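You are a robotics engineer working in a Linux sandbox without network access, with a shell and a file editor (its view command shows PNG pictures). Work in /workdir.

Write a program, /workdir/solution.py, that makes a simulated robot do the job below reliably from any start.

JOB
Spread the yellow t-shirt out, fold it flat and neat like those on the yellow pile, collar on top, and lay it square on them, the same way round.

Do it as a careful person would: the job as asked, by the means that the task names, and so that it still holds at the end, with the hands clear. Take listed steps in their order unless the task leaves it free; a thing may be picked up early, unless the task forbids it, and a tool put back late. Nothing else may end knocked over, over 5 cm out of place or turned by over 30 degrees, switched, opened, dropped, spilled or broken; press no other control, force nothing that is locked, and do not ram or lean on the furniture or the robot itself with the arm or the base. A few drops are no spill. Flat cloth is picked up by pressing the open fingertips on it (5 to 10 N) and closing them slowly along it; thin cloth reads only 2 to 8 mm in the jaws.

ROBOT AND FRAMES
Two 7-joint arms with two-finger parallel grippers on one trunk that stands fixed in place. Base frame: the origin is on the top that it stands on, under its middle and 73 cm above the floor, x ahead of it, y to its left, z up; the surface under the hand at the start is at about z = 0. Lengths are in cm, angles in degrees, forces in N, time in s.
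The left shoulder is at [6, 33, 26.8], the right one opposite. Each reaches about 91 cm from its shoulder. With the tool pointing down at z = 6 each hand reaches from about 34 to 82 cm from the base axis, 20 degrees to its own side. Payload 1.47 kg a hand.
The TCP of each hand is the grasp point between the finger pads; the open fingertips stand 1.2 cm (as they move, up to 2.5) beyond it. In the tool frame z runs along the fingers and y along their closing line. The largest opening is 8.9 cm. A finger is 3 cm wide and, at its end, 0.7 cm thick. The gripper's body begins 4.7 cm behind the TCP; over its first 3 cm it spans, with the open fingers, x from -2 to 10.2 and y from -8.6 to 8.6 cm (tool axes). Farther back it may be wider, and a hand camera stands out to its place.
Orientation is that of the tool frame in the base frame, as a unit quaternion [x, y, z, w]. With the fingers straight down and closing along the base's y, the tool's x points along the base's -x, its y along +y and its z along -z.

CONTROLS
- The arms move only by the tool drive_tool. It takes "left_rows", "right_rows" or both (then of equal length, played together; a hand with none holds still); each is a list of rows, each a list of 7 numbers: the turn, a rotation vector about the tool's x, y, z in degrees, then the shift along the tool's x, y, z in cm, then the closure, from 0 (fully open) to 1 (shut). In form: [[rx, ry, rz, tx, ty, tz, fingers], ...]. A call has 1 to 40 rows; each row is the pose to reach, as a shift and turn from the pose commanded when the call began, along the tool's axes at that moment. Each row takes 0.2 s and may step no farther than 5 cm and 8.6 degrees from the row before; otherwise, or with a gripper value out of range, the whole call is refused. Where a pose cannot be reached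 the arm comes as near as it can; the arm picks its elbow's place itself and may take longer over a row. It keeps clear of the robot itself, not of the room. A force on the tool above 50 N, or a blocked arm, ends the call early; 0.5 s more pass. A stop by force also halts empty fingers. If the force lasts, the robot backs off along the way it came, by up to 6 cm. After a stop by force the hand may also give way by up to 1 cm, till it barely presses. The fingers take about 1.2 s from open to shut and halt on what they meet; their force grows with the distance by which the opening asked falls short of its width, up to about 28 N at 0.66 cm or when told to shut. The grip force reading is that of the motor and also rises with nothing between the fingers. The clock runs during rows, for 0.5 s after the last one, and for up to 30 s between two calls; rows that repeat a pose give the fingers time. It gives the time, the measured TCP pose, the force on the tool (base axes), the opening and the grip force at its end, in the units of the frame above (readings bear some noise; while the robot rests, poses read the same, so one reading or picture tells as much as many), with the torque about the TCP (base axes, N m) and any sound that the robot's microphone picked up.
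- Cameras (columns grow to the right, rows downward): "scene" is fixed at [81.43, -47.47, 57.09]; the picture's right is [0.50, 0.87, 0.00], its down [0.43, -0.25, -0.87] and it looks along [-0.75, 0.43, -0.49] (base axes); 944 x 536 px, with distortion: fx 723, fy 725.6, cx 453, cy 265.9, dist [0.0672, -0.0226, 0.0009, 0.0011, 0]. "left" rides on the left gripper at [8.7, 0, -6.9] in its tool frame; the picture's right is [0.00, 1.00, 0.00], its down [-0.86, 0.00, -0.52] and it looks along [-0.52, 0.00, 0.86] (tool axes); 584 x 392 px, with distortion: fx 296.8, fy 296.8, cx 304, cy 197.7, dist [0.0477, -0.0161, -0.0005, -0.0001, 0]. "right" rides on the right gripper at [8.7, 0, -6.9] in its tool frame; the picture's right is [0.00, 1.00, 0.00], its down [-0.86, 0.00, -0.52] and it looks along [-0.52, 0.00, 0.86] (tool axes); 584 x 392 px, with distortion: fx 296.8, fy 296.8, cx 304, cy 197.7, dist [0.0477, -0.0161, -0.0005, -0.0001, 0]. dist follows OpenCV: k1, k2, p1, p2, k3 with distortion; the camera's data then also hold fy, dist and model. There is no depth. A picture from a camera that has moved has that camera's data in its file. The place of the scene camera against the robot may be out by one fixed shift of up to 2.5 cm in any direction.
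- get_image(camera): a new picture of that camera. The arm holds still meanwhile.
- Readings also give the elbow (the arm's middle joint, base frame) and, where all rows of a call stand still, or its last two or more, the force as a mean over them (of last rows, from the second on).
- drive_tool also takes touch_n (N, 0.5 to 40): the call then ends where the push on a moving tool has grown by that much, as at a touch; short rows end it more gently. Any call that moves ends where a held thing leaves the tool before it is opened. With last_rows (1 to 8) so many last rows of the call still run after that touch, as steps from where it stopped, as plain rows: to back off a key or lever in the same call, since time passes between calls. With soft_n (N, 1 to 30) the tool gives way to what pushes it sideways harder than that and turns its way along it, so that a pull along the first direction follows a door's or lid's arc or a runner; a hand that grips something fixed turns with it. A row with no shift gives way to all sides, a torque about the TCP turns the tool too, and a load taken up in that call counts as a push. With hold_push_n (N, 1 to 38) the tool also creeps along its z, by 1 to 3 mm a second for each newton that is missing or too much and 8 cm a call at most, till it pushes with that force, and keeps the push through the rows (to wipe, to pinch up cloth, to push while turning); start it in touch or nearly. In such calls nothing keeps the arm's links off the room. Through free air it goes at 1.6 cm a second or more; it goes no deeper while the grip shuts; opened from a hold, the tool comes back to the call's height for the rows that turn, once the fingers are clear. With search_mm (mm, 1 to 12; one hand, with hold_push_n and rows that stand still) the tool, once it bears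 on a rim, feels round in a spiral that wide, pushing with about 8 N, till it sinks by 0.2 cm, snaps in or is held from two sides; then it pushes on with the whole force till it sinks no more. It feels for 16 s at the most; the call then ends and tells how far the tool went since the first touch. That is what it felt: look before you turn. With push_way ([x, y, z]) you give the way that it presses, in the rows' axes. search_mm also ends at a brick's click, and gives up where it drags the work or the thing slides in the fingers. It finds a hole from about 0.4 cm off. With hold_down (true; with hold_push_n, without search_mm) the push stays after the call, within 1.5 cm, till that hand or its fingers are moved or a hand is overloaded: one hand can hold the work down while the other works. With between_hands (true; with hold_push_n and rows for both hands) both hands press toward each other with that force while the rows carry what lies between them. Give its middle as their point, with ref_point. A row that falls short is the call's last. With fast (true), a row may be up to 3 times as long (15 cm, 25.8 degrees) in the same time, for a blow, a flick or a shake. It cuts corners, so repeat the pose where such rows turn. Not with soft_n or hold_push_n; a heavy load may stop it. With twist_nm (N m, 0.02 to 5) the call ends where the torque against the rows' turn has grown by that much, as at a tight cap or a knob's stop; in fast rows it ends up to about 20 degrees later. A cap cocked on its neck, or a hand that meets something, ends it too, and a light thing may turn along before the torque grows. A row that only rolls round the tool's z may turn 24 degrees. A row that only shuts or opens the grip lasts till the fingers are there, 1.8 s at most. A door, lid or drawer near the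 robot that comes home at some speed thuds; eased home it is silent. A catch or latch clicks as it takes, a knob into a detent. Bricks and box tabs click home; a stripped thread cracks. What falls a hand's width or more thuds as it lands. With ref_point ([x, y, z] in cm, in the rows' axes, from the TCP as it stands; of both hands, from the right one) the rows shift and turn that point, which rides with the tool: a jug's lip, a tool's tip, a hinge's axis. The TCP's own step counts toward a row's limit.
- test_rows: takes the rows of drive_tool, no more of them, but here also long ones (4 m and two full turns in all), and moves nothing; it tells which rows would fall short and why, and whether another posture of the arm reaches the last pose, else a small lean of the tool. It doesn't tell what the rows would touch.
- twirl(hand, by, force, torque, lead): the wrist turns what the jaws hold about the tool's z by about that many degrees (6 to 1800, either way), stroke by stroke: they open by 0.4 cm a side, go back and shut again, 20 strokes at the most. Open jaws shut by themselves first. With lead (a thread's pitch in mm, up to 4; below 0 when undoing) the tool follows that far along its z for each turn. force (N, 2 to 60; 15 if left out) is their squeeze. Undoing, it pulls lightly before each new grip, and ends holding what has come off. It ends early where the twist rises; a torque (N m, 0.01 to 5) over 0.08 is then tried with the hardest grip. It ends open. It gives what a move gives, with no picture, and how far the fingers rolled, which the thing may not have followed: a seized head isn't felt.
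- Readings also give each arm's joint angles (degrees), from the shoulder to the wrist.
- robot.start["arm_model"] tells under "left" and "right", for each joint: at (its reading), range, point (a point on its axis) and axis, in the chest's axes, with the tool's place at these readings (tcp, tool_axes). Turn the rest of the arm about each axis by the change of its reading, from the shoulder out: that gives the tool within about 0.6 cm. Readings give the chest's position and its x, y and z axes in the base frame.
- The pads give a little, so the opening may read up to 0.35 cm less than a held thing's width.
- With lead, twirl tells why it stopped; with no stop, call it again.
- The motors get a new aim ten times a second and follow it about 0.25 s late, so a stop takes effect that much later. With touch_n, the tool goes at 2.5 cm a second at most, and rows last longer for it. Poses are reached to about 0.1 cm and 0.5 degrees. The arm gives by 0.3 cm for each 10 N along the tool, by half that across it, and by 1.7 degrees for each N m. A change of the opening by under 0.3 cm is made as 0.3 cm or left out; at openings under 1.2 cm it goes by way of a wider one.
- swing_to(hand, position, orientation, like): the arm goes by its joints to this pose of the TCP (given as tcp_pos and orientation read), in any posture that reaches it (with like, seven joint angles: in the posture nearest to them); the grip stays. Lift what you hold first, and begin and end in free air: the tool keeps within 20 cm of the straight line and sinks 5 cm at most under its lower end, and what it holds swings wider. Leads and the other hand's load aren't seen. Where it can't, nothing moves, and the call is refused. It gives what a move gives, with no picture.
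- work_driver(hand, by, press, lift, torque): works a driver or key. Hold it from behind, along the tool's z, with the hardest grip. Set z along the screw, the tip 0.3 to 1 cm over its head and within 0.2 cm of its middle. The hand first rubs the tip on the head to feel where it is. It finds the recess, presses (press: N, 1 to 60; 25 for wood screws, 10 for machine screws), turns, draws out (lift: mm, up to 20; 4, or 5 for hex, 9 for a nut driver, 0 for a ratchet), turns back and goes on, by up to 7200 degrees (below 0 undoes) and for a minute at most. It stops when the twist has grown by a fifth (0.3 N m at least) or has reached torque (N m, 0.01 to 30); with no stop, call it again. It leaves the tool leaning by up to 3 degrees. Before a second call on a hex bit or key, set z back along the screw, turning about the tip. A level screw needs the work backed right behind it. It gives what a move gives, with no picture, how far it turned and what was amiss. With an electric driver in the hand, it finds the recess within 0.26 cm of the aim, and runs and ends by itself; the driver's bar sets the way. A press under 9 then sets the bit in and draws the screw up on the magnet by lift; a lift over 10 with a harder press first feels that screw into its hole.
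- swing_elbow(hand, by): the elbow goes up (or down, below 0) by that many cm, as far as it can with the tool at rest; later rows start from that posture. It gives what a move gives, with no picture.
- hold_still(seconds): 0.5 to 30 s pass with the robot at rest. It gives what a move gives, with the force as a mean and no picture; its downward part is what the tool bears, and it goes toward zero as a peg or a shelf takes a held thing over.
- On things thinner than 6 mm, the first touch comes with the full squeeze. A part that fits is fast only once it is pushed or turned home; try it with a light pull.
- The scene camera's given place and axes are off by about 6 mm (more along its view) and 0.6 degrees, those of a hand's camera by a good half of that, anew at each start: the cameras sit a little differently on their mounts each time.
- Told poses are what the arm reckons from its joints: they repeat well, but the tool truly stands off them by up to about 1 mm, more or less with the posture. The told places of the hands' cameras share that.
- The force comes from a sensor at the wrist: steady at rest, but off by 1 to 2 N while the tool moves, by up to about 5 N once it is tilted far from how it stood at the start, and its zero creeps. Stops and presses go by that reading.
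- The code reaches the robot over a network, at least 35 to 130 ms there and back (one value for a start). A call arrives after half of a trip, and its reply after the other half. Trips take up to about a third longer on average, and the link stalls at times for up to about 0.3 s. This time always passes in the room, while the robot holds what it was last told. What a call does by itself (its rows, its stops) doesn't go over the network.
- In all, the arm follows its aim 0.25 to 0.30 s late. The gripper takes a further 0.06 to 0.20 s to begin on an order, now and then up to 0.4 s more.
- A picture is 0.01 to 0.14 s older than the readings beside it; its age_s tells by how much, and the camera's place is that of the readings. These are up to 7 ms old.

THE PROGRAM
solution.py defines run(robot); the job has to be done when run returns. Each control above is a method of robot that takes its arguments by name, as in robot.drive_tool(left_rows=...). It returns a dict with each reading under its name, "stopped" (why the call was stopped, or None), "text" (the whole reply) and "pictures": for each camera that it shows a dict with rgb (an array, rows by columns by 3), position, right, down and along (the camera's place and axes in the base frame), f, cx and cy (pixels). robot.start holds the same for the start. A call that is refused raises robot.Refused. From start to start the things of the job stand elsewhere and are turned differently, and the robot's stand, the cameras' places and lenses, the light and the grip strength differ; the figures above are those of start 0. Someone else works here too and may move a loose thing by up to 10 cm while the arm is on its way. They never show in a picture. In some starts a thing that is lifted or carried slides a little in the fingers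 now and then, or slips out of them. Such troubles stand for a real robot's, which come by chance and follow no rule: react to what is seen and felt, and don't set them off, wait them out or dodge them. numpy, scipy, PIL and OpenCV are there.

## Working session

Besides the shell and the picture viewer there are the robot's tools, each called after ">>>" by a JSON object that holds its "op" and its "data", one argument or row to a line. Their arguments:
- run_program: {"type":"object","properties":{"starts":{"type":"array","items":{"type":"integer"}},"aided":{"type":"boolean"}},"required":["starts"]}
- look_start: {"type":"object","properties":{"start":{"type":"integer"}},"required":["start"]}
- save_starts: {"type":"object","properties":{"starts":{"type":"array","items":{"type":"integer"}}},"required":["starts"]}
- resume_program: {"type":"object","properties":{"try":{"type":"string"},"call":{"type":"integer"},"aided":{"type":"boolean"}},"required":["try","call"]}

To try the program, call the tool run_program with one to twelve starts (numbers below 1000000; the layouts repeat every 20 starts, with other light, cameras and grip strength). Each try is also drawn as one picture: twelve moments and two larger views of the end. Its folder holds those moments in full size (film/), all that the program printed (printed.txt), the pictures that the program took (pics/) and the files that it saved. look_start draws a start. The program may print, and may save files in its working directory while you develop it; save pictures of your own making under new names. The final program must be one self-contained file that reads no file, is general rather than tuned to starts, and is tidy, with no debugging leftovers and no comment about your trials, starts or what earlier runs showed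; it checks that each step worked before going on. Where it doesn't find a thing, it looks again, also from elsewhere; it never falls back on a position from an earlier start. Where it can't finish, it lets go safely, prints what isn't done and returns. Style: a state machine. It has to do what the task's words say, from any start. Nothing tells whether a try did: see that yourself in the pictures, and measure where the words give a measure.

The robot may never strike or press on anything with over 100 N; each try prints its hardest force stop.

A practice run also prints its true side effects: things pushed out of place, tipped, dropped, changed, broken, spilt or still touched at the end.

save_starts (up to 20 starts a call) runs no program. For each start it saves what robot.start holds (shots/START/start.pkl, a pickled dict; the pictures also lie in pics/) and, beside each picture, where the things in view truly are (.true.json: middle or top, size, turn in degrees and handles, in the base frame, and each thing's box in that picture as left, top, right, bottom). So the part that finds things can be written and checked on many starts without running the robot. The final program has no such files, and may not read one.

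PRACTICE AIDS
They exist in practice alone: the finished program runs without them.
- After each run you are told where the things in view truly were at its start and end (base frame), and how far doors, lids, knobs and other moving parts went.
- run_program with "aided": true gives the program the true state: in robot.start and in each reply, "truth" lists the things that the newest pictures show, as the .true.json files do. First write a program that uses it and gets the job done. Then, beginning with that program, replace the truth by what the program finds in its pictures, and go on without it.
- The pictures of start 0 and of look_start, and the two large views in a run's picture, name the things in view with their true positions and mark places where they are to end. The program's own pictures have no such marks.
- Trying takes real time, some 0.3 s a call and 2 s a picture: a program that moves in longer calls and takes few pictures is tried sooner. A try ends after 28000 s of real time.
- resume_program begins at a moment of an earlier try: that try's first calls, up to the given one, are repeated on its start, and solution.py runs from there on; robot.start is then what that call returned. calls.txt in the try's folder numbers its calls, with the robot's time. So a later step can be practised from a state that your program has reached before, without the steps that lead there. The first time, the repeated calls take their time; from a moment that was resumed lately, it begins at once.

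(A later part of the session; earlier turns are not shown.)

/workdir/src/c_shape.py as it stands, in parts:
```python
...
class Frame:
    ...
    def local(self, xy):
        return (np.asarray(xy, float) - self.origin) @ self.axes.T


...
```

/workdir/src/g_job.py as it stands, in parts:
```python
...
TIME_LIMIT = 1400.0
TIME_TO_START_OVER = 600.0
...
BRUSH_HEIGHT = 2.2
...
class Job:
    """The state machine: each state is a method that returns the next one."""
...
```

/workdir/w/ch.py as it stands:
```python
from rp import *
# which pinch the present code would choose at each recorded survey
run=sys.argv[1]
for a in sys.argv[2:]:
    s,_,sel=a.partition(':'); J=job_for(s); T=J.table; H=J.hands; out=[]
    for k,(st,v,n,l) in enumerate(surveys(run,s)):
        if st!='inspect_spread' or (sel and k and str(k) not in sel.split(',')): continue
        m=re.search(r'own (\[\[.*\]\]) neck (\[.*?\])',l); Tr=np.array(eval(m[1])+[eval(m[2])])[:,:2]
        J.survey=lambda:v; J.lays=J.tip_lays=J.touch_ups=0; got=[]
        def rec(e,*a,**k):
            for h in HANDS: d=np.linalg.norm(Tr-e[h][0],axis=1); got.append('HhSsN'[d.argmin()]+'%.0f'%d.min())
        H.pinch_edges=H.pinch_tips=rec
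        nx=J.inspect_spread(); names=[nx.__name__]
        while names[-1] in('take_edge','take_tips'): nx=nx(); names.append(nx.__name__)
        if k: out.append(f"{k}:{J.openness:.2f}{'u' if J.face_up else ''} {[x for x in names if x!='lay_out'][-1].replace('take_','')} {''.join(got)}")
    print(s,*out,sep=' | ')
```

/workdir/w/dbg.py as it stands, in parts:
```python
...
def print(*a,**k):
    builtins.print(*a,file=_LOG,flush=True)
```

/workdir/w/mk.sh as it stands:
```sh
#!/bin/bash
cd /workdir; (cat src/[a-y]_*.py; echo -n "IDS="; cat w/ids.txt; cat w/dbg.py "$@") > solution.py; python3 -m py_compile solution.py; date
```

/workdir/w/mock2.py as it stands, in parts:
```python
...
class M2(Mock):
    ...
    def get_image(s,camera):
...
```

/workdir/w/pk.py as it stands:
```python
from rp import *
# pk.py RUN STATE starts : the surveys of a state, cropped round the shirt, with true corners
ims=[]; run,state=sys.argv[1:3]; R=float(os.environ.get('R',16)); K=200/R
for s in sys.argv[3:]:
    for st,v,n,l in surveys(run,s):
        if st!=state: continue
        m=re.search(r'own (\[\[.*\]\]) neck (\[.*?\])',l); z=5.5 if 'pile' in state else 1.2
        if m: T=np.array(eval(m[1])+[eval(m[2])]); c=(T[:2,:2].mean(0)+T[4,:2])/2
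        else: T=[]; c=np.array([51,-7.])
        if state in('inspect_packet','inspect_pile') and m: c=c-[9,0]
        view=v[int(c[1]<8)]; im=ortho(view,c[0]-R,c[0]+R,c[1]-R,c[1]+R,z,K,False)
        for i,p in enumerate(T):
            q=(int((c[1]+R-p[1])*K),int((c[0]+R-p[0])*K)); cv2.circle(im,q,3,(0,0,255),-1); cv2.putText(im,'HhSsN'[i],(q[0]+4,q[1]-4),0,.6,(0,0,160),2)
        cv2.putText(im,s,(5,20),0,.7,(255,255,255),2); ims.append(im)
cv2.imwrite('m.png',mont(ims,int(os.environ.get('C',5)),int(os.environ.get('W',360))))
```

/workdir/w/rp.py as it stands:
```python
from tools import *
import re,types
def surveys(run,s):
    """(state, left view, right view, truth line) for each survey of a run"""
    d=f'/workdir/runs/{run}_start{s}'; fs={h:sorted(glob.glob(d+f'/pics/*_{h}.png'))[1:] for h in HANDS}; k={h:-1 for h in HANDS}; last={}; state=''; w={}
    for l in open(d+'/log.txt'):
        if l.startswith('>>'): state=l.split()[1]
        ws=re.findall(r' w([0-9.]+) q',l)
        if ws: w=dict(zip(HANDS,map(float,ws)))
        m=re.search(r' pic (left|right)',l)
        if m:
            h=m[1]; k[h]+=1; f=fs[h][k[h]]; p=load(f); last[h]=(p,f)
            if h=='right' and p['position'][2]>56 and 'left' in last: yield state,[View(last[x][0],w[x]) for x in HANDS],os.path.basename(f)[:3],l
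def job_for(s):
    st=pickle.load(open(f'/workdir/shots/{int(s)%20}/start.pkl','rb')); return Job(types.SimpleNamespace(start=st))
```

```bash
cd /workdir; for f in runs/02[1-4]_*/log.txt; do awk -v f=$f '/^>>/{s=$2} /^== fit/ && (s=="inspect_packet"){print substr(f,6,11), $0}' $f; done | sed 's/pile.*//' ; echo; for f in runs/02[3-4]_*/log.txt; do awk -v f=$f '/^>>/{s=$2} /^== fit/ && (s=="inspect_strip"){print substr(f,6,11), $0}' $f; done | sed 's/pile.*//'
```

```text
023_start0/ == fit [51.1 -6.8] -6 share 0.75 excess [2.375, 0.8125, 0.0, 0.0] lack [0.0, 0.0, 0.0] w [19.1 19.6 19.5] 
023_start1/ == fit [56.  -7.7] -2 share 0.62 excess [15.75, 4.125, 0.0, 0.0] lack [0.125, 0.0, 0.0] w [19.6 19.1 19.1] 
023_start11 == fit [51.1 -6.6] -15 share 0.71 excess [5.875, 1.8125, 0.25, 0.0] lack [0.0, 0.0, 0.0] w [19.6 18.8 17.6] 
023_start14 == fit [50.2 -6.2] -7 share 0.82 excess [0.9375, 0.0, 0.0, 0.0] lack [0.0, 0.0, 0.0] w [19.1 19.  18.3] 
023_start17 == fit [53.9 -8.9] -17 share 0.78 excess [0.0, 0.0, 0.0, 0.0] lack [0.0, 0.0, 0.0] w [18.9 18.8 17.9] 
023_start3/ == fit [51.  -7.4] -7 share 0.93 excess [0.375, 0.0, 0.0, 0.0] lack [0.0, 0.0, 0.0] w [17.8 18.1 17.8] 
023_start4/ == fit [51.2 -5.3] 1 share 0.89 excess [0.0, 0.0, 0.0, 0.0] lack [0.0, 0.0, 0.0] w [18.2 18.2 17.7] 
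023_start7/ == fit [50.2 -6.4] -6 share 0.91 excess [0.375, 0.0, 0.0, 0.0] lack [0.0, 0.0, 0.0] w [17.8 17.7 16.9] 
023_start8/ == fit [ 57.  -13.3] -19 share 0.75 excess [1.1875, 0.3125, 0.0, 0.0] lack [0.125, 0.0, 0.0] w [18.5 19.  18.5] 
023_start9/ == fit [51.8 -7.3] -6 share 0.88 excess [0.25, 0.0, 0.0, 0.0] lack [0.0, 0.0, 0.0] w [18.5 18.3 18. ] 
024_start14 == fit [48.7 -5.7] -7 share 0.78 excess [7.6875, 3.75, 1.0, 0.0] lack [0.0, 0.0, 0.0] w [18.5 18.1 17.5] 
024_start15 == fit [53.1 -6.7] -12 share 0.91 excess [0.0, 0.0, 0.0, 0.0] lack [0.0, 0.0, 0.0] w [18.8 18.3 17. ] 
024_start3/ == fit [50.6 -7.4] -7 share 0.84 excess [2.0625, 0.25, 0.0, 0.0] lack [0.0, 0.0, 0.0] w [19.7 18.8 18.6] 
024_start4/ == fit [51.3 -9.2] -10 share 0.66 excess [0.4375, 0.0, 0.0, 0.0] lack [0.6875, 0.0, 0.0] w [19.2 19.2 19.5] 
024_start7/ == fit [50.3 -6.3] -8 share 0.96 excess [0.125, 0.0, 0.0, 0.0] lack [0.0, 0.0, 0.0] w [17.6 17.6 17.3] 
024_start8/ == fit [ 57.3 -12.5] -14 share 0.86 excess [0.0, 0.0, 0.0, 0.0] lack [0.125, 0.0, 0.0] w [18.5 18.2 17.7] 

023_start0/ == fit [45.  -8.5] 98 share 0.99 excess [0.0, 0.0, 0.0, 0.0] lack [0.0, 0.0, 0.0] w [18.8 18.6 18.4 18.2] 
023_start0/ == fit [40.7 -5.2] 172 share 0.97 excess [0.0, 0.0, 0.0, 0.0] lack [0.0, 0.0, 0.0] w [18.9 18.3 18.6 18.6] 
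023_start1/ == fit [ 44.4 -13.2] 90 share 0.92 excess [0.0, 0.0, 0.0, 0.0] lack [0.75, 0.0, 0.0] w [17.6 18.1 18.9 17.9] 
023_start1/ == fit [39.8 -5.6] 173 share 0.87 excess [0.0, 0.0, 0.0, 0.0] lack [2.125, 0.0, 0.0] w [18.3 18.1 19.5 18.6] 
023_start11 == fit [ 42.7 -10.2] 96 share 0.85 excess [0.0, 0.0, 0.0, 0.0] lack [5.4375, 0.75, 0.0625] w [18.4 18.8 18.3 16.7] 
023_start11 == fit [40.7 -5. ] 171 share 0.85 excess [0.0, 0.0, 0.0, 0.0] lack [8.4375, 1.125, 0.1875] w [18.2 18.8 19.1 15.6] 
023_start12 == fit [42.6 -8.6] 98 share 0.91 excess [0.0, 0.0, 0.0, 0.0] lack [0.0, 0.0, 0.0] w [17.9 17.8 17.6 17. ] 
023_start14 == fit [42.1  0.9] 86 share 0.98 excess [0.0, 0.0, 0.0, 0.0] lack [0.0, 0.0, 0.0] w [18.7 18.7 18.2 17.7] 
023_start14 == fit [40.  -4.7] 172 share 0.99 excess [0.0, 0.0, 0.0, 0.0] lack [0.0, 0.0, 0.0] w [18.5 19.1 18.8 18.1] 
023_start15 == fit [44.6 -2. ] 95 share 0.72 excess [0.0, 0.0, 0.0, 0.0] lack [15.25, 2.5, 0.375] w [18.2 18.  17.  13.6] 
023_start15 == fit [44.  -2.2] 98 share 0.74 excess [0.0, 0.0, 0.0, 0.0] lack [17.125, 1.75, 0.125] w [18.1 17.8 15.6 13.8] 
023_start17 == fit [43.1 -9.7] 103 share 0.75 excess [1.4375, 0.125, 0.0, 0.0] lack [1.625, 0.0, 0.0] w [17.8 18.1 17.2 15.6] 
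023_start17 == fit [40.9 -6.5] 169 share 0.9 excess [0.0, 0.0, 0.0, 0.0] lack [3.0, 0.0, 0.0] w [18.3 18.3 19.1 18.6] 
023_start3/ == fit [ 41.9 -13.7] 102 share 0.9 excess [0.0, 0.0, 0.0, 0.0] lack [0.0625, 0.0, 0.0] w [17.  17.3 17.6 17.2] 
023_start3/ == fit [40.7 -5.8] 172 share 0.88 excess [0.0, 0.0, 0.0, 0.0] lack [0.6875, 0.0, 0.0] w [17.  17.6 18.  17.5] 
023_start4/ == fit [ 37.9 -13.1] 104 share 0.92 excess [0.1875, 0.0, 0.0, 0.0] lack [0.0, 0.0, 0.0] w [17.4 17.6 18.  17.5] 
023_start4/ == fit [38.4 -5.1] 180 share 0.94 excess [0.25, 0.0, 0.0, 0.0] lack [0.0, 0.0, 0.0] w [17.4 17.7 18.1 17.7] 
023_start7/ == fit [41.7 -9.2] 98 share 0.89 excess [0.3125, 0.0, 0.0, 0.0] lack [0.0, 0.0, 0.0] w [17.3 17.6 17.5 17. ] 
023_start7/ == fit [40.  -4.7] 172 share 0.95 excess [0.125, 0.0, 0.0, 0.0] lack [0.0, 0.0, 0.0] w [17.5 17.6 17.9 17.3] 
023_start8/ == fit [ 40.9 -16.2] 100 share 0.82 excess [0.0, 0.0, 0.0, 0.0] lack [2.4375, 0.0, 0.0] w [17.5 17.7 17.9 15.4] 
023_start8/ == fit [ 43.9 -10.9] 169 share 0.86 excess [0.0, 0.0, 0.0, 0.0] lack [4.625, 0.0, 0.0] w [17.8 17.8 19.1 18.3] 
023_start8/ == fit [ 40.9 -18.3] 94 share 0.94 excess [0.125, 0.0, 0.0, 0.0] lack [0.0, 0.0, 0.0] w [17.9 17.9 18.5 18.4] 
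023_start8/ == fit [41.9 -9.6] 172 share 0.95 excess [0.0, 0.0, 0.0, 0.0] lack [0.0, 0.0, 0.0] w [18.3 18.  18.9 18.8] 
023_start9/ == fit [ 43.  -14.1] 105 share 0.87 excess [2.0625, 0.75, 0.0, 0.0] lack [1.5, 0.0, 0.0] w [18.  18.5 18.3 17.3] 
023_start9/ == fit [39.3 -5.2] 171 share 0.83 excess [0.0, 0.0, 0.0, 0.0] lack [6.1875, 0.0, 0.0] w [18.4 18.4 18.4 17.8] 
024_start13 == fit [ 41.9 -16.2] 97 share 0.98 excess [0.0, 0.0, 0.0, 0.0] lack [0.0, 0.0, 0.0] w [18.  18.  18.  17.5] 
024_start13 == fit [40.2 -4.4] 180 share 0.98 excess [0.0, 0.0, 0.0, 0.0] lack [0.0, 0.0, 0.0] w [17.9 17.9 18.2 17.7] 
024_start14 == fit [41.2  2.3] 93 share 0.85 excess [0.0, 0.0, 0.0, 0.0] lack [4.0, 0.0, 0.0] w [17.7 18.6 16.9 15.6] 
024_start14 == fit [39.5 -4.6] 173 share 0.89 excess [0.0, 0.0, 0.0, 0.0] lack [1.0625, 0.0, 0.0] w [17.8 18.3 17.7 17.3] 
024_start15 == fit [43.6 -3.2] 93 share 0.95 excess [0.0, 0.0, 0.0, 0.0] lack [0.0625, 0.0, 0.0] w [17.6 17.9 17.9 16.7] 
024_start15 == fit [40.3 -5.2] 171 share 0.97 excess [0.0, 0.0, 0.0, 0.0] lack [0.0, 0.0, 0.0] w [17.4 18.1 18.8 17.8] 
024_start3/ == fit [ 41.  -12.7] 108 share 0.94 excess [0.0, 0.0, 0.0, 0.0] lack [0.0, 0.0, 0.0] w [18.3 18.6 18.6 17.8] 
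024_start3/ == fit [40.5 -5.8] 171 share 0.98 excess [0.0, 0.0, 0.0, 0.0] lack [0.0, 0.0, 0.0] w [18.4 18.7 19.  17.8] 
024_start4/ == fit [ 40.5 -13.5] 100 share 0.85 excess [0.0, 0.0, 0.0, 0.0] lack [7.5, 1.0, 0.0625] w [18.7 18.7 17.9 17.4] 
024_start4/ == fit [37.2 -7.3] 171 share 0.85 excess [0.0, 0.0, 0.0, 0.0] lack [12.0625, 3.8125, 1.375] w [18.8 18.6 18.6 17.8] 
024_start7/ == fit [42.1 -8.7] 97 share 0.62 excess [0.0, 0.0, 0.0, 0.0] lack [0.125, 0.0, 0.0] w [16.2 16.3 16.9 16.7] 
024_start7/ == fit [40.3 -4.7] 171 share 0.78 excess [0.0, 0.0, 0.0, 0.0] lack [0.0, 0.0, 0.0] w [16.6 16.8 17.5 17.3] 
024_start8/ == fit [ 42.7 -16.7] 91 share 0.88 excess [0.0, 0.0, 0.0, 0.0] lack [0.1875, 0.0, 0.0] w [17.1 17.9 17.6 16.7] 
024_start8/ == fit [ 44.4 -10.8] 171 share 0.87 excess [0.0, 0.0, 0.0, 0.0] lack [3.0625, 0.0, 0.0] w [17.4 18.1 18.4 17.3] 
024_start8/ == fit [ 40.5 -17.3] 98 share 0.74 excess [0.0, 0.0, 0.0, 0.0] lack [0.8125, 0.0, 0.0] w [15.9 16.5 17.4 18.1] 
024_start8/ == fit [ 44.1 -10.5] 172 share 0.79 excess [0.3125, 0.0, 0.0, 0.0] lack [1.25, 0.0, 0.0] w [16.1 16.8 17.6 18. ] 
```

```bash
cd /workdir/w; C=4 python3 pk.py 023 inspect_packet 0 3 4 7 9 11 12 14 15 17 && cp m.png m2.png;  C=5 python3 pk.py 024 inspect_packet 3 4 7 14 15 8 13; python3 -c "
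import cv2,numpy as np
a=cv2.imread('m2.png');b=cv2.imread('m.png');w=max(a.shape[1],b.shape[1])
p=lambda i:np.pad(i,((0,0),(0,w-i.shape[1]),(0,0)))
cv2.imwrite('m.png',np.vstack([p(a),p(b)]))"
```

```text
(no output)
```

View /workdir/w/m.png

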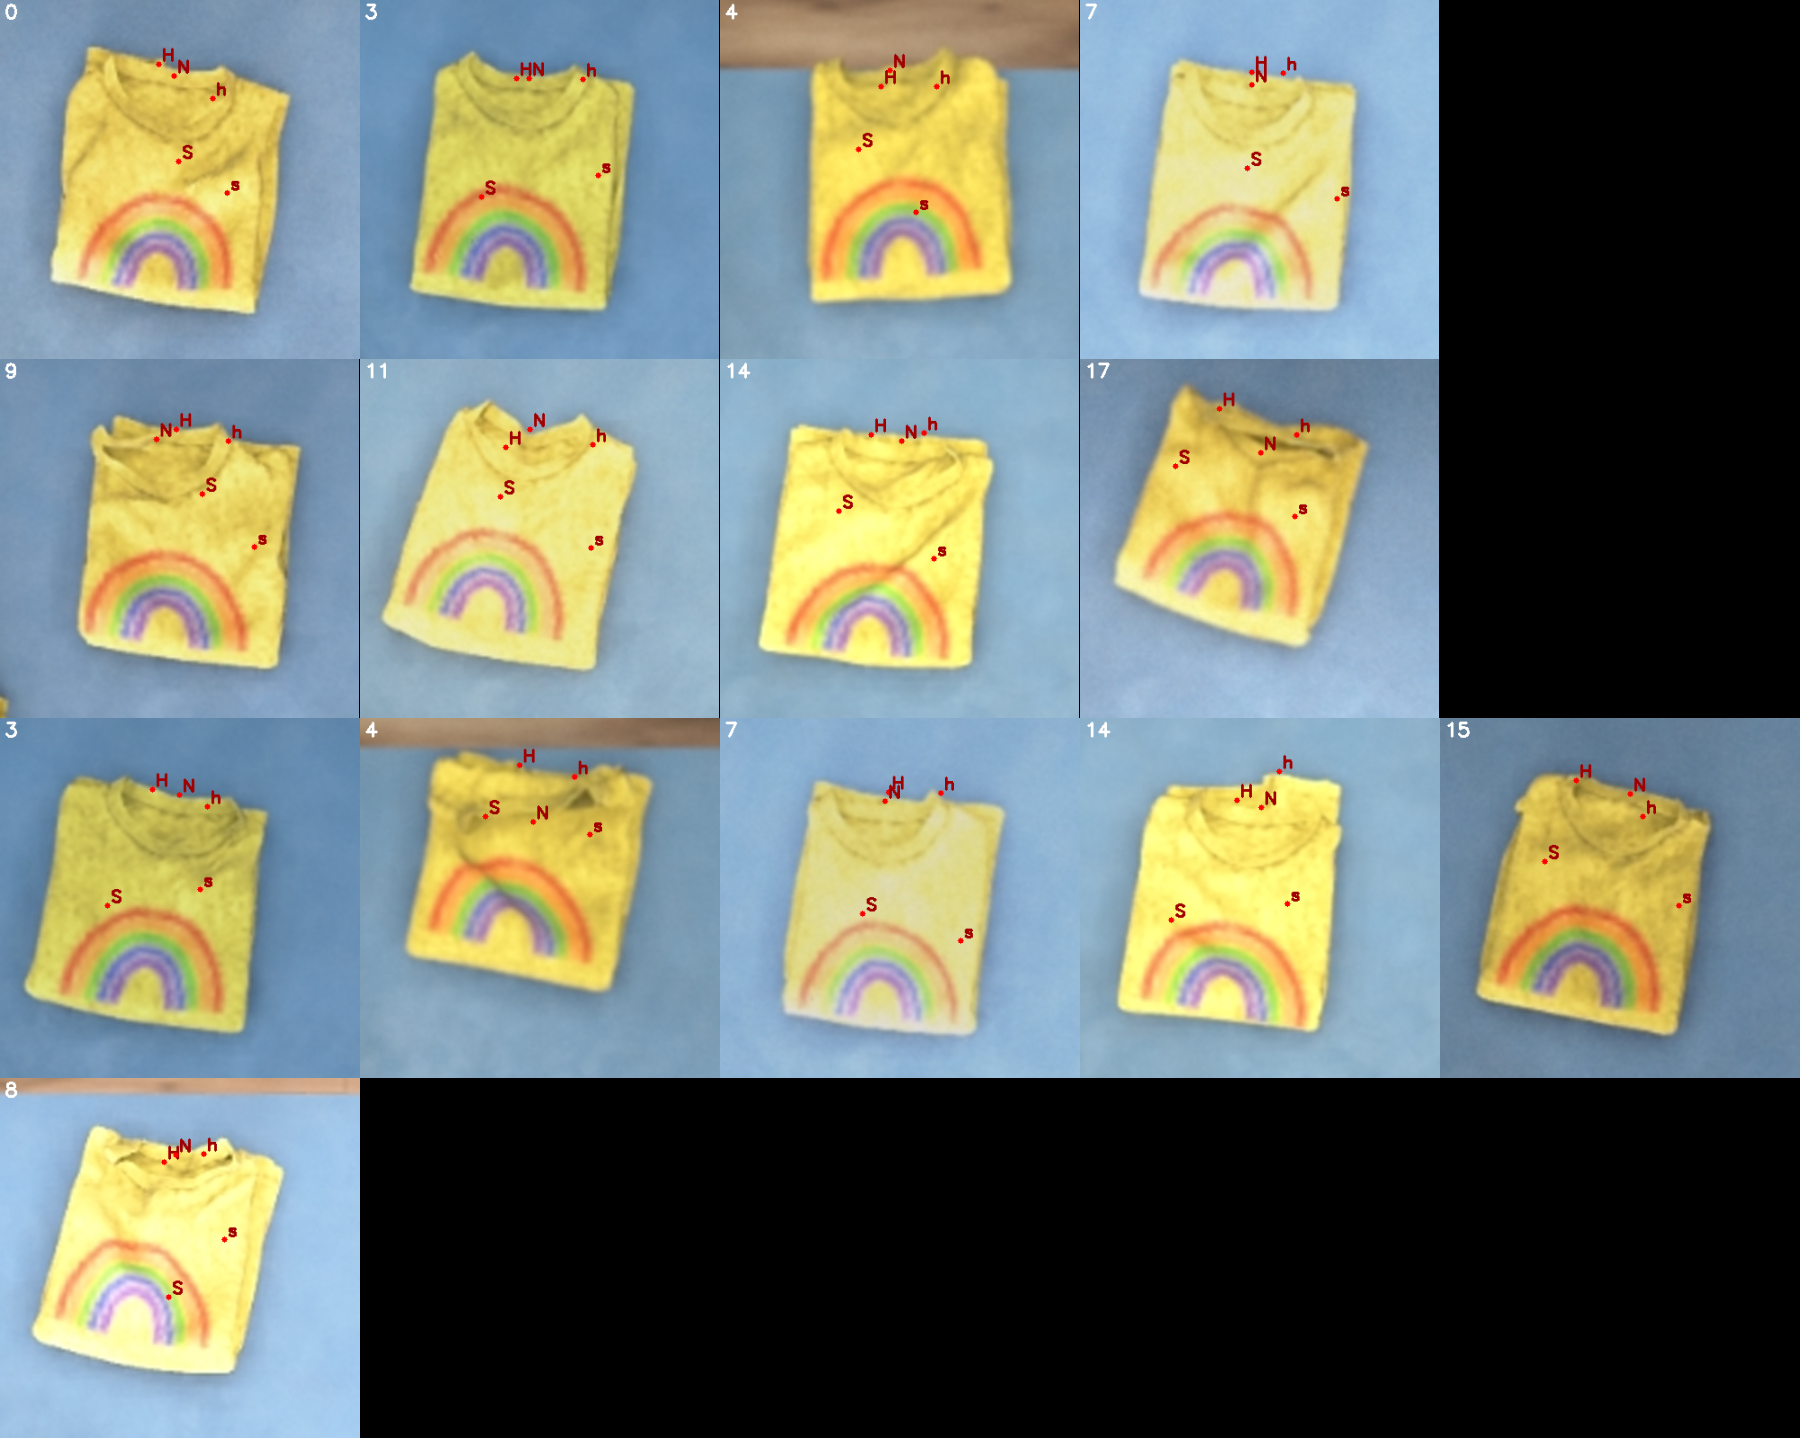

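```bash
cd /workdir/w; cat mock2.py | head -60; cat > v.py <<'E'
def VARS(s): return dict(TIME_LIMIT=660, TIME_TO_START_OVER=60, BRUSH_HEIGHT=(2.2,1.9,2.5)[s%3], FORCE=s in (2,6,18))
_sq=Job.lies_square
def _square(self,views):
    ok=_sq(self,views); S=self.shape
    print('== square',ok, None if S is None else (self.table.pile.local(S.origin).round(1),round(S.angle-self.table.pile.angle)))
    self.robot.get_image(camera='scene')
    if FORCE: globals()['TIME_LIMIT']=min(TIME_LIMIT,self.hands.state['clock']+130)
    return ok and not FORCE
Job.lies_square=_square
E
sed -i 's/J.lays=J.tip_lays=J.touch_ups=0/J.tip_lays=0; J.progress=[]/' ch.py; cat ids.txt | head -c 300
```

```text
import sys,json,os,numpy as np,cv2
sys.path.insert(0,'/workdir/w')
from mock import Mock,Refused,Cam,Rot
from scipy.spatial import Delaunay
G={}; exec(compile(open('/workdir/solution.py').read(),'solution.py','exec'),G)
SH=G['SHIRT']; PK=G['PACKET']
class Cloth:
    def __init__(s):
        rim=np.vstack([np.linspace(a,b,max(1,int(round(np.linalg.norm(b-a)/2.4))),endpoint=False) for a,b in zip(SH,np.roll(SH,-1,0))])
        P=SH.astype(np.float32); ins=lambda p:cv2.pointPolygonTest(P,(float(p[0]),float(p[1])),True)
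        g=[(a,b+1.2*(i%2)) for i,a in enumerate(np.arange(-22,22,2.1)) for b in np.arange(-26.4,26,2.4)]
        s.uv=np.vstack([rim,[p for p in g if ins(p)>1.2]])
        s.tri=np.array([t for t in Delaunay(s.uv).simplices if ins(s.uv[t].mean(0))>0.1])
        E={};
        for t in s.tri:
            for i in range(3): E.setdefault(tuple(sorted((t[i],t[(i+1)%3]))),[]).append(t[(i+2)%3])
        def col(L):
            B=[]
            for e in L:
                for b,u in B:
                    if e[0] not in u and e[1] not in u: b.append(e); u.update(e); break
                else: B.append(([e],set(e)))
            return [(np.array(b)[:,0],np.array(b)[:,1],np.linalg.norm(s.uv[np.array(b)[:,0]]-s.uv[np.array(b)[:,1]],axis=1)) for b,u in B]
        s.B=col(list(E)); s.bend=np.array([v for v in E.values() if len(v)==2]); s.bl=np.linalg.norm(s.uv[s.bend[:,0]]-s.uv[s.bend[:,1]],axis=1)
        s.x=np.c_[s.uv,0*s.uv[:,0]]; s.v=0*s.x; s.grip={}; s.land=np.zeros(len(s.x)); s.t=0; s.floor=lambda p:0*p[:,0]
    def step(s,P0,P1,n=40):
        if not s.grip and np.abs(s.v).max()<.5: return
        dt=.2/n
        for k in range(n):
            s.t+=dt; old=s.x.copy(); s.v[:,2]-=981*dt; s.v*=.975; x=s.x+s.v*dt; w=np.ones(len(x))
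            for h,(idx,off) in s.grip.items(): x[idx]=P0[h]+(P1[h]-P0[h])*(k+1)/n+off; w[idx]=1e-6
            for it in range(2):
              for i,j,l in s.B:
                d=x[j]-x[i]; L=np.sqrt((d*d).sum(1))+1e-9; c=d*((L-l)/L/(w[i]+w[j])*(w[i]+w[j]>.5)*np.where(L>l,1,.3))[:,None]; x[i]+=c*w[i,None]; x[j]-=c*w[j,None]
            d=x[s.bend[:,1]]-x[s.bend[:,0]]; L=np.linalg.norm(d,axis=1)+1e-9; c=d*((L-s.bl)/L*.03)[:,None]
            dx=np.zeros_like(x); np.add.at(dx,s.bend[:,0],c); np.add.at(dx,s.bend[:,1],-c); x+=dx*w[:,None]
            for h,(idx,off) in s.grip.items():
                d=x-x[idx[0]]; L=np.linalg.norm(d,axis=1)+1e-9; m=np.linalg.norm(s.uv-s.uv[idx[0]],axis=1)*1.03+1; x-=d*(np.maximum(L-m,0)/L*w)[:,None]
            f=s.floor(x); pen=f-x[:,2]; hit=(pen>0)&(w>.5); x[hit,2]=f[hit]
            t=(x-old)[:,:2]; tl=np.linalg.norm(t,axis=1)+1e-9; x[:,:2]-=t*(np.minimum(1,.8*np.minimum(pen,.06)/tl)*hit)[:,None]
            s.v=np.clip((x-old)/dt,-150,150); s.v[hit,2]=np.minimum(s.v[hit,2],0); s.x=x; s.land[x[:,2]>f+1.0]=s.t
class M2(Mock):
    def __init__(s,sid,init='heap'):
        super().__init__(sid); s.c=c=Cloth(); s.n=0; s.pressing=[]
        T={t['name']:t for t in sorted(s.things,key=lambda t:t['centre'][2])}
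        for f in ('left','right'):
            for t in json.load(open(f'/workdir/shots/{sid}/pics/000_{f}.true.json'))['things']: T.setdefault(t['name'],t)
        s.T=T; p=T['folded yellow t-shirt']; s.pile=G['Frame'](p['centre'][:2],p['yaw']+90); s.cand=np.array(T['gift candle']['centre'][:2])
        c.floor=lambda x:np.clip(4+2*np.minimum(11-abs(s.pile.local(x[:,:2])[:,0]),9-abs(s.pile.local(x[:,:2])[:,1])),0,4)-np.clip(3*(x[:,0]-s.cand[0]-16),0,60)
        o=np.array(T['yellow t-shirt']['centre'][:2]); a,b=c.uv.T
        if init=='heap':
            s.heap=1
            tri=lambda u,p:abs((u+p/2)%(2*p)-p)-p/2
            c.x=np.c_[o[0]-tri(a-4,17)*-1*np.sign(tri(18,17))+np.maximum(a-19,0)*(b>0)*1.5,o[1]+tri(b,18),0*a+.1]
        else:
            c.x=np.c_[G['Frame'](init[:2],init[2]).at(c.uv*[1,init[3]]),0*a]
    def setp(s,h,p,r,fresh=False):
        super().setp(h,p,r,fresh)
    def check(s):
        super().check(); c=s.c
{(39.1, -41.77, 33.23): 0, (45.36, -45.32, 26.22): 1, (35.4, -29.8, 35.07): 2, (38.69, -36.79, 28.83): 3, (41.0, -38.89, 30.83): 4, (36.58, -46.31, 33.17): 5, (44.4, -47.2, 30.95): 6, (36.94, -52.67, 31.05): 7, (43.93, -46.12, 33.44): 8, (36.43, -39.49, 33.49): 9, (43.99, -37.29, 31.62): 10, (44.05,
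```

```bash
cd /workdir/w; sed -n 60,140p mock2.py | cut -c1-260
```

```text
        super().check(); c=s.c
        P={h:np.array(s.S[h+'_tcp_pos'])+Rot.from_quat(s.S[h+'_orientation']).apply([0,0,2.2]) for h in s.kin}; P0=getattr(s,'P',P); s.P=P
        for h in P:
            w=s.S[h+'_grip_width']; fl=c.floor(P[h][None])[0]
            s.S[h+'_ft_force']=[0,0,7. if P[h][2]<fl+.75 and fl>=0 else 0.]
            if w>1: c.grip.pop(h,None); s.__dict__['sh'+h]=False
            elif not s.__dict__.get('sh'+h):
                s.__dict__['sh'+h]=True; d=np.linalg.norm(c.x-P[h],axis=1); idx=np.argsort(d)[:(d<1.9).sum()]
                if len(idx) and getattr(s,'heap',0): s.heap=0; idx=np.argsort(np.linalg.norm(c.uv-[21,4.8],axis=1))[:3]; c.x[idx]=P[h]+(c.x[idx]-c.x[idx[0]])
                if len(idx): c.grip[h]=(idx,(c.x[idx]-P[h])*[.5,.5,0]); print('   grip',h,c.uv[idx[0]].round(),len(idx))
            if s.pressing and h in s.pressing and h not in c.grip:
                d=np.linalg.norm((c.x-P[h])[:,:2],axis=1); idx=np.argsort(d)[:(d<2).sum()]
                if len(idx): c.grip[h]=(idx,c.x[idx]-P[h])
            if w<1 and h not in c.grip: s.S[h+'_grip_width']=0.0
        c.step(P0,P)
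        for k in (0,9,18):
            if (np.linalg.norm(c.x-[s.cand[0]-k,s.cand[1],1],axis=1)<3.3).any() and c.grip: print('   !!cloth at obstacle',k)
    def taut(s):
        g=s.c.grip
        return len(g)==2 and np.linalg.norm(s.P['left']-s.P['right'])>np.linalg.norm(s.c.uv[g['left'][0][0]]-s.c.uv[g['right'][0][0]])
    def drive_tool(s,**kw):
        s.pressing=[h for h in s.kin if h+'_rows' in kw] if kw.get('hold_push_n') else []
        o=super().drive_tool(**kw); s.check(); s.check()
        for h in s.pressing: s.c.grip.pop(h,None)
        s.pressing=[]; return o
    def get_image(s,camera):
        d=dict(s.start['pictures'][camera]); c=s.c
        if camera!='scene':
            r=Rot.from_quat(s.S[camera+'_orientation'])
            d.update(position=np.array(s.S[camera+'_tcp_pos'])+r.apply([8.7,0,-6.9]),right=r.apply([0,1,0]),down=r.apply([-.857,0,-.516]),along=r.apply([-.516,0,.857]))
        cam=Cam(d); im=np.zeros_like(d['rgb']); im[:]=(170,120,80); V=G['View'](d)
        def fill(P,z,col):
            P=np.array(P,float); Q=np.vstack([np.linspace(a,b,20) for a,b in zip(P,np.roll(P,-1,0))])
            cv2.fillPoly(im,[np.clip(V.project(np.c_[Q,np.full(len(Q),z)]),-5000,5000).round().astype(np.int32)],col)
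        cx,cy=s.cand; ring=lambda r,a1=6.3:r*np.c_[np.cos(np.arange(0,a1,.3)-1.5),np.sin(np.arange(0,a1,.3)-1.5)]
        fill([(cx-66,cy-36),(cx+16,cy-36),(cx+16,cy+84),(cx-66,cy+84)],0,(110,150,200))
        for k in (0,9,18): fill(s.cand-[k,0]+ring(3),1,(200,110,60))
        fill(s.pile.at(PK),4,(225,195,70)); cols=((7.5,(230,90,60)),(5.5,(120,200,60)),(3.8,(140,90,200)),(2,(225,195,70)))
        for r,col in cols: fill(s.pile.at(ring(r,3.2)+[-8.5,0]),4,col)
        px=np.clip(V.project(c.x),-5000,5000).round().astype(np.int32); X=c.x[c.tri]; nz=np.cross(X[:,1]-X[:,0],X[:,2]-X[:,0])[:,2]
        U=c.uv[c.tri]; u1,u2=U[:,1]-U[:,0],U[:,2]-U[:,0]; sg=np.sign(u1[:,0]*u2[:,1]-u1[:,1]*u2[:,0])
        for i in np.argsort(c.land[c.tri].mean(1)):
            col=(225,195,70) if nz[i]*sg[i]>0 else (205,180,60); m=U[i].mean(0)
            if nz[i]*sg[i]>0 and m[0]>2:
                for r,k in cols:
                    if np.linalg.norm(m-[2.4,0])<r: col=k
            cv2.fillConvexPoly(im,px[c.tri[i]],col)
        d['rgb']=im; s.n+=1
        if camera!='scene': cv2.imwrite(f'/tmp/mock/{s.n:03d}.png',V.onto(im,.3)[30:330,40:460,::-1])
        o=s.out(); o['pictures']={camera:d}; return o
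if __name__=='__main__':
    os.system('rm -rf /tmp/mock; mkdir /tmp/mock'); G['print']=lambda *a,**k:None if str(a[0]).startswith('  #') and not os.environ.get('V') else print(*a)
    init=eval(os.environ.get('INIT',"'heap'"))
    for sid in map(int,sys.argv[1:]):
        m=M2(sid,init); G['run'](m); print('clock',m.S['clock'])
```

```bash
cd /workdir/w; ./mk.sh w/x1.py w/v.py; (timeout 500 python3 ch.py 024 14 1:1,2,3,4 13:1,2,3,4,5 > c1.txt 2>&1 &  timeout 500 python3 ch.py 023 3 11 0:1,2,3,4,5 > c2.txt 2>&1; wait); cat c1.txt c2.txt
```

```text
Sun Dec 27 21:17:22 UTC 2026
14 | 1:0.77 edge S1h4 | 2:0.96 edge S2h2 | 3:0.96 edge s3H2 | 4:0.97 edge S3h3
1 | 1:0.68 edge S2h2 | 2:0.79 edge s7H1 | 3:0.70u tips S4s2 | 4:0.59u tips S3s1
13 | 1:0.69 edge S1h1 | 2:0.74 edge H2s4 | 3:0.84 edge H2h1 | 4:0.83u edge s2H2 | 5:0.95u edge S1h2
3 | 1:0.60 edge S1h2 | 2:0.81 edge S0h3 | 3:0.90 edge s1H5 | 4:0.95 edge S1h3 | 5:0.96 edge s1H3
11 | 1:0.73 edge S2h2 | 2:0.95 edge S1h2 | 3:0.96 edge s1H3 | 4:0.96 edge S2h2
0 | 1:0.69 edge S1h2 | 2:0.72 tips N4S7 | 3:0.72 tips N3S6 | 4:0.56u tips S2s2 | 5:0.87u edge s0H1
```

```bash
cd /workdir/w; (INIT="(42,-8,95,1)" timeout 560 python3 mock2.py 6 > c1.txt 2>&1 &  timeout 560 python3 mock2.py 4 > c2.txt 2>&1; wait); grep -v '^   grip' c1.txt | cut -c1-170 | head -70; echo; grep -v '^   grip' c2.txt | cut -c1-170 | head -70
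```

```text
start 6 {'TIME_LIMIT': 660, 'TIME_TO_START_OVER': 60, 'BRUSH_HEIGHT': 2.2, 'FORCE': True}
>> inspect_spread t=0
Setback: the yellow pile is not in view
>> recover t=5
>> inspect_spread t=6
Setback: the yellow pile is not in view
>> recover t=10
>> inspect_spread t=10
Setback: the yellow pile is not in view
>> recover t=11
>> inspect_spread t=12
Setback: the yellow pile is not in view
>> recover t=16
>> inspect_spread t=16
Setback: the yellow pile is not in view
>> recover t=20
>> inspect_spread t=21
Setback: the yellow pile is not in view
>> recover t=21
>> inspect_spread t=22
Setback: the yellow pile is not in view
>> recover t=26
>> inspect_spread t=26
Setback: the yellow pile is not in view
>> recover t=30
>> inspect_spread t=31
Setback: the yellow pile is not in view
>> recover t=32
>> inspect_spread t=32
Setback: the yellow pile is not in view
>> recover t=36
>> inspect_spread t=37
Setback: the yellow pile is not in view
>> recover t=40
>> inspect_spread t=41
Setback: the yellow pile is not in view
>> give_up t=42
Not done: the t-shirt is not spread out.
clock 46.1

mkdir: cannot create directory ‘/tmp/mock’: File exists
```

```bash
cd /workdir/w; (INIT="(42,-10,95,1)" timeout 400 python3 -u mock2.py 7 > c1.txt 2>&1 &  sleep 3; timeout 400 python3 -u mock2.py 4 > c2.txt 2>&1; wait); grep -v '^   grip' c1.txt | cut -c1-170 | head -70; echo; grep -v '^   grip' c2.txt | cut -c1-170 | head -50
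```

```text
start 7 {'TIME_LIMIT': 660, 'TIME_TO_START_OVER': 60, 'BRUSH_HEIGHT': 1.9, 'FORCE': False}
>> inspect_spread t=0
== area 1.01 pile [28.3 26.4] 7
fit [41.9 -9.9] 95 share 0.97 up True miss [[0.3, 0.2], [0.3, 0.3]] [0.97, 0.97] ok True

>> take_edge t=2
>> lay_out t=7
== goals {'left': [20.0, 0.5], 'right': [33.2, -27.9]}
>> inspect_spread t=19
== area 0.98 pile [28.3 26.4] 7
fit [44.9 -6.8] 96 share 0.91 up False miss [[0.7, 1.4], [2.4, 0.9]] [0.91, 0.92] ok True

>> fold_sides t=23
>> inspect_strip t=48
Setback: the sides are not folded evenly
== fit [44.6 -6.9] 98 share 0.67 excess [0.0, 0.0, 0.0, 0.0] lack [19.75, 1.1875, 0.0] w [14.1 15.3 17.1 18.1] pile [28.3 26.4] 7
>> draw_out t=50
>> trail_out t=56
>> lay_diagonal t=68
>> inspect_spread t=76
== area 0.43 pile [28.3 26.4] 7
fit [63.7 -4.2] 106 share 0.34 up True miss [[0.3, 4.1], [22.7, 19.8]] [0.66, 0.03] ok False

>> take_edge t=81
>> lay_out t=85
== goals {'left': [20.0, 0.5], 'right': [33.2, -27.9]}
>> inspect_spread t=98
== area 0.67 pile [28.3 26.4] 7
fit [ 43.6 -11.3] 85 share 0.39 up False miss [[0.4, 7.5], [9.5, 16.6]] [0.62, 0.15] ok False

>> take_edge t=102
>> take_tips t=102
>> lay_out t=109
== goals {'left': [21.0, 2.5], 'right': [34.2, -25.9]}
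>> inspect_spread t=124
== area 0.85 pile [28.3 26.4] 7
fit [43.6 -8.4] 85 share 0.59 up True miss [[1.3, 8.3], [0.4, 4.9]] [0.46, 0.71] ok False

>> take_edge t=128
>> lay_out t=132
== goals {'left': [20.0, 0.5], 'right': [33.2, -27.9]}
>> inspect_spread t=145
== area 0.98 pile [28.3 26.4] 7
fit [45.  -6.4] 97 share 0.93 up False miss [[0.7, 1.5], [1.8, 1.2]] [0.93, 0.93] ok True

>> fold_sides t=149
>> inspect_strip t=174
Setback: the sides are not folded evenly
== fit [44.6 -6.3] 97 share 0.64 excess [0.0, 0.0, 0.0, 0.0] lack [23.375, 1.75, 0.0] w [13.5 14.7 16.6 18. ] pile [28.3 26.4] 7
>> draw_out t=176
>> trail_out t=182
>> trail_out t=197
>> lay_diagonal t=208
>> inspect_spread t=217
== area 0.63 pile [28.3 26.4] 7
fit [58.1 -4.9] 123 share 0.46 up True miss [[0.7, 6.6], [7.8, 20.3]] [0.69, 0.23] ok False

>> take_edge t=218
>> take_tips t=218
>> lay_out t=223
== goals {'left': [21.0, 2.5], 'right': [34.2, -25.9]}
>> inspect_spread t=236
== area 0.88 pile [28.3 26.4] 7
fit [43.7 -1.9] -177 share 0.77 up True miss [[0.7, 0.6], [11.8, 0.8]] [0.97, 0.57] ok False

>> take_edge t=240
   !!arms close -1.6 [34.7, -26.11, 15.43] [64.33, -15.89, 15.43]
   !!arms close -1.6 [34.7, -26.11, 15.43] [64.33, -15.89, 15.43]
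   !!arms close -1.6 [34.7, -26.11, 15.43] [64.33, -15.89, 15.43]
   !!arms close 0.7 [34.7, -26.02, 10.68] [64.32, -15.81, 10.68]

start 4 {'TIME_LIMIT': 660, 'TIME_TO_START_OVER': 60, 'BRUSH_HEIGHT': 1.9, 'FORCE': False}
>> inspect_spread t=0
== area 0.18 pile [22.7 15.5] -11

>> draw_out t=2
>> trail_out t=8
>> lay_diagonal t=21
>> inspect_spread t=29
== area 0.6 pile [22.7 15.5] -11
fit [ 51. -10.] 64 share 0.41 up True miss [[1.0, 0.6], [25.8, 5.5]] [0.71, 0.1] ok False

>> take_edge t=30
>> take_tips t=30
>> lay_out t=35
   !!arms close 1.5 [50.65, 6.2, 25.02] [39.8, -13.21, 23.26]
   !!arms close 1.3 [49.99, 5.55, 28.22] [41.37, -14.51, 26.11]
   !!arms close 1.4 [49.33, 4.9, 31.43] [42.94, -15.81, 28.96]
   !!arms close 1.8 [48.66, 4.24, 34.63] [44.52, -17.11, 31.82]
== goals {'left': [15.6, -8.1], 'right': [30.7, -35.5]}
>> inspect_spread t=48
== area 0.86 pile [22.7 15.5] -11
fit [ 38.9 -10.6] -176 share 0.7 up False miss [[0.5, 2.7], [11.5, 0.5]] [0.85, 0.54] ok False

>> take_edge t=53
>> lay_out t=57
== goals {'left': [18.5, -7.1], 'right': [25.8, -34.6]}
>> inspect_spread t=69
== area 0.87 pile [22.7 15.5] -11
fit [ 41.8 -17. ] 12 share 0.63 up True miss [[9.6, 0.4], [3.9, 0.7]] [0.72, 0.54] ok False

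>> take_edge t=74
>> lay_out t=79
   !!arms close 1.8 [48.28, -0.5, 20.22] [27.86, -11.91, 18.98]
   !!arms close 0.2 [47.7, -0.42, 23.96] [30.72, -13.77, 22.31]
   !!arms close -0.5 [47.11, -0.33, 27.7] [33.59, -15.63, 25.64]
   !!arms close -0.1 [46.52, -0.25, 31.44] [36.45, -17.49, 28.96]
   !!arms close 1.2 [45.93, -0.16, 35.18] [39.32, -19.36, 32.29]
== goals {'left': [14.6, -10.1], 'right': [29.7, -37.5]}
>> inspect_spread t=91
== area 0.87 pile [22.7 15.5] -11
fit [ 34.7 -11.7] 119 share 0.53 up True miss [[7.9, 0.6], [2.7, 0.3]] [0.47, 0.59] ok False

>> take_edge t=96
>> lay_out t=100
== goals {'left': [14.6, -10.1], 'right': [29.7, -37.5]}
>> inspect_spread t=112
== area 0.95 pile [22.7 15.5] -11
fit [ 40.5 -16.3] 100 share 0.86 up False miss [[0.7, 0.9], [5.0, 1.2]] [0.94, 0.77] ok True

>> fold_sides t=117
```

```bash
cd /workdir; rm -rf src_v4a; cp -r src src_v4; w/mk.sh w/x1.py w/v.py; grep -c stalled solution.py
```

```text
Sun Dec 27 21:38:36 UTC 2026
2
```

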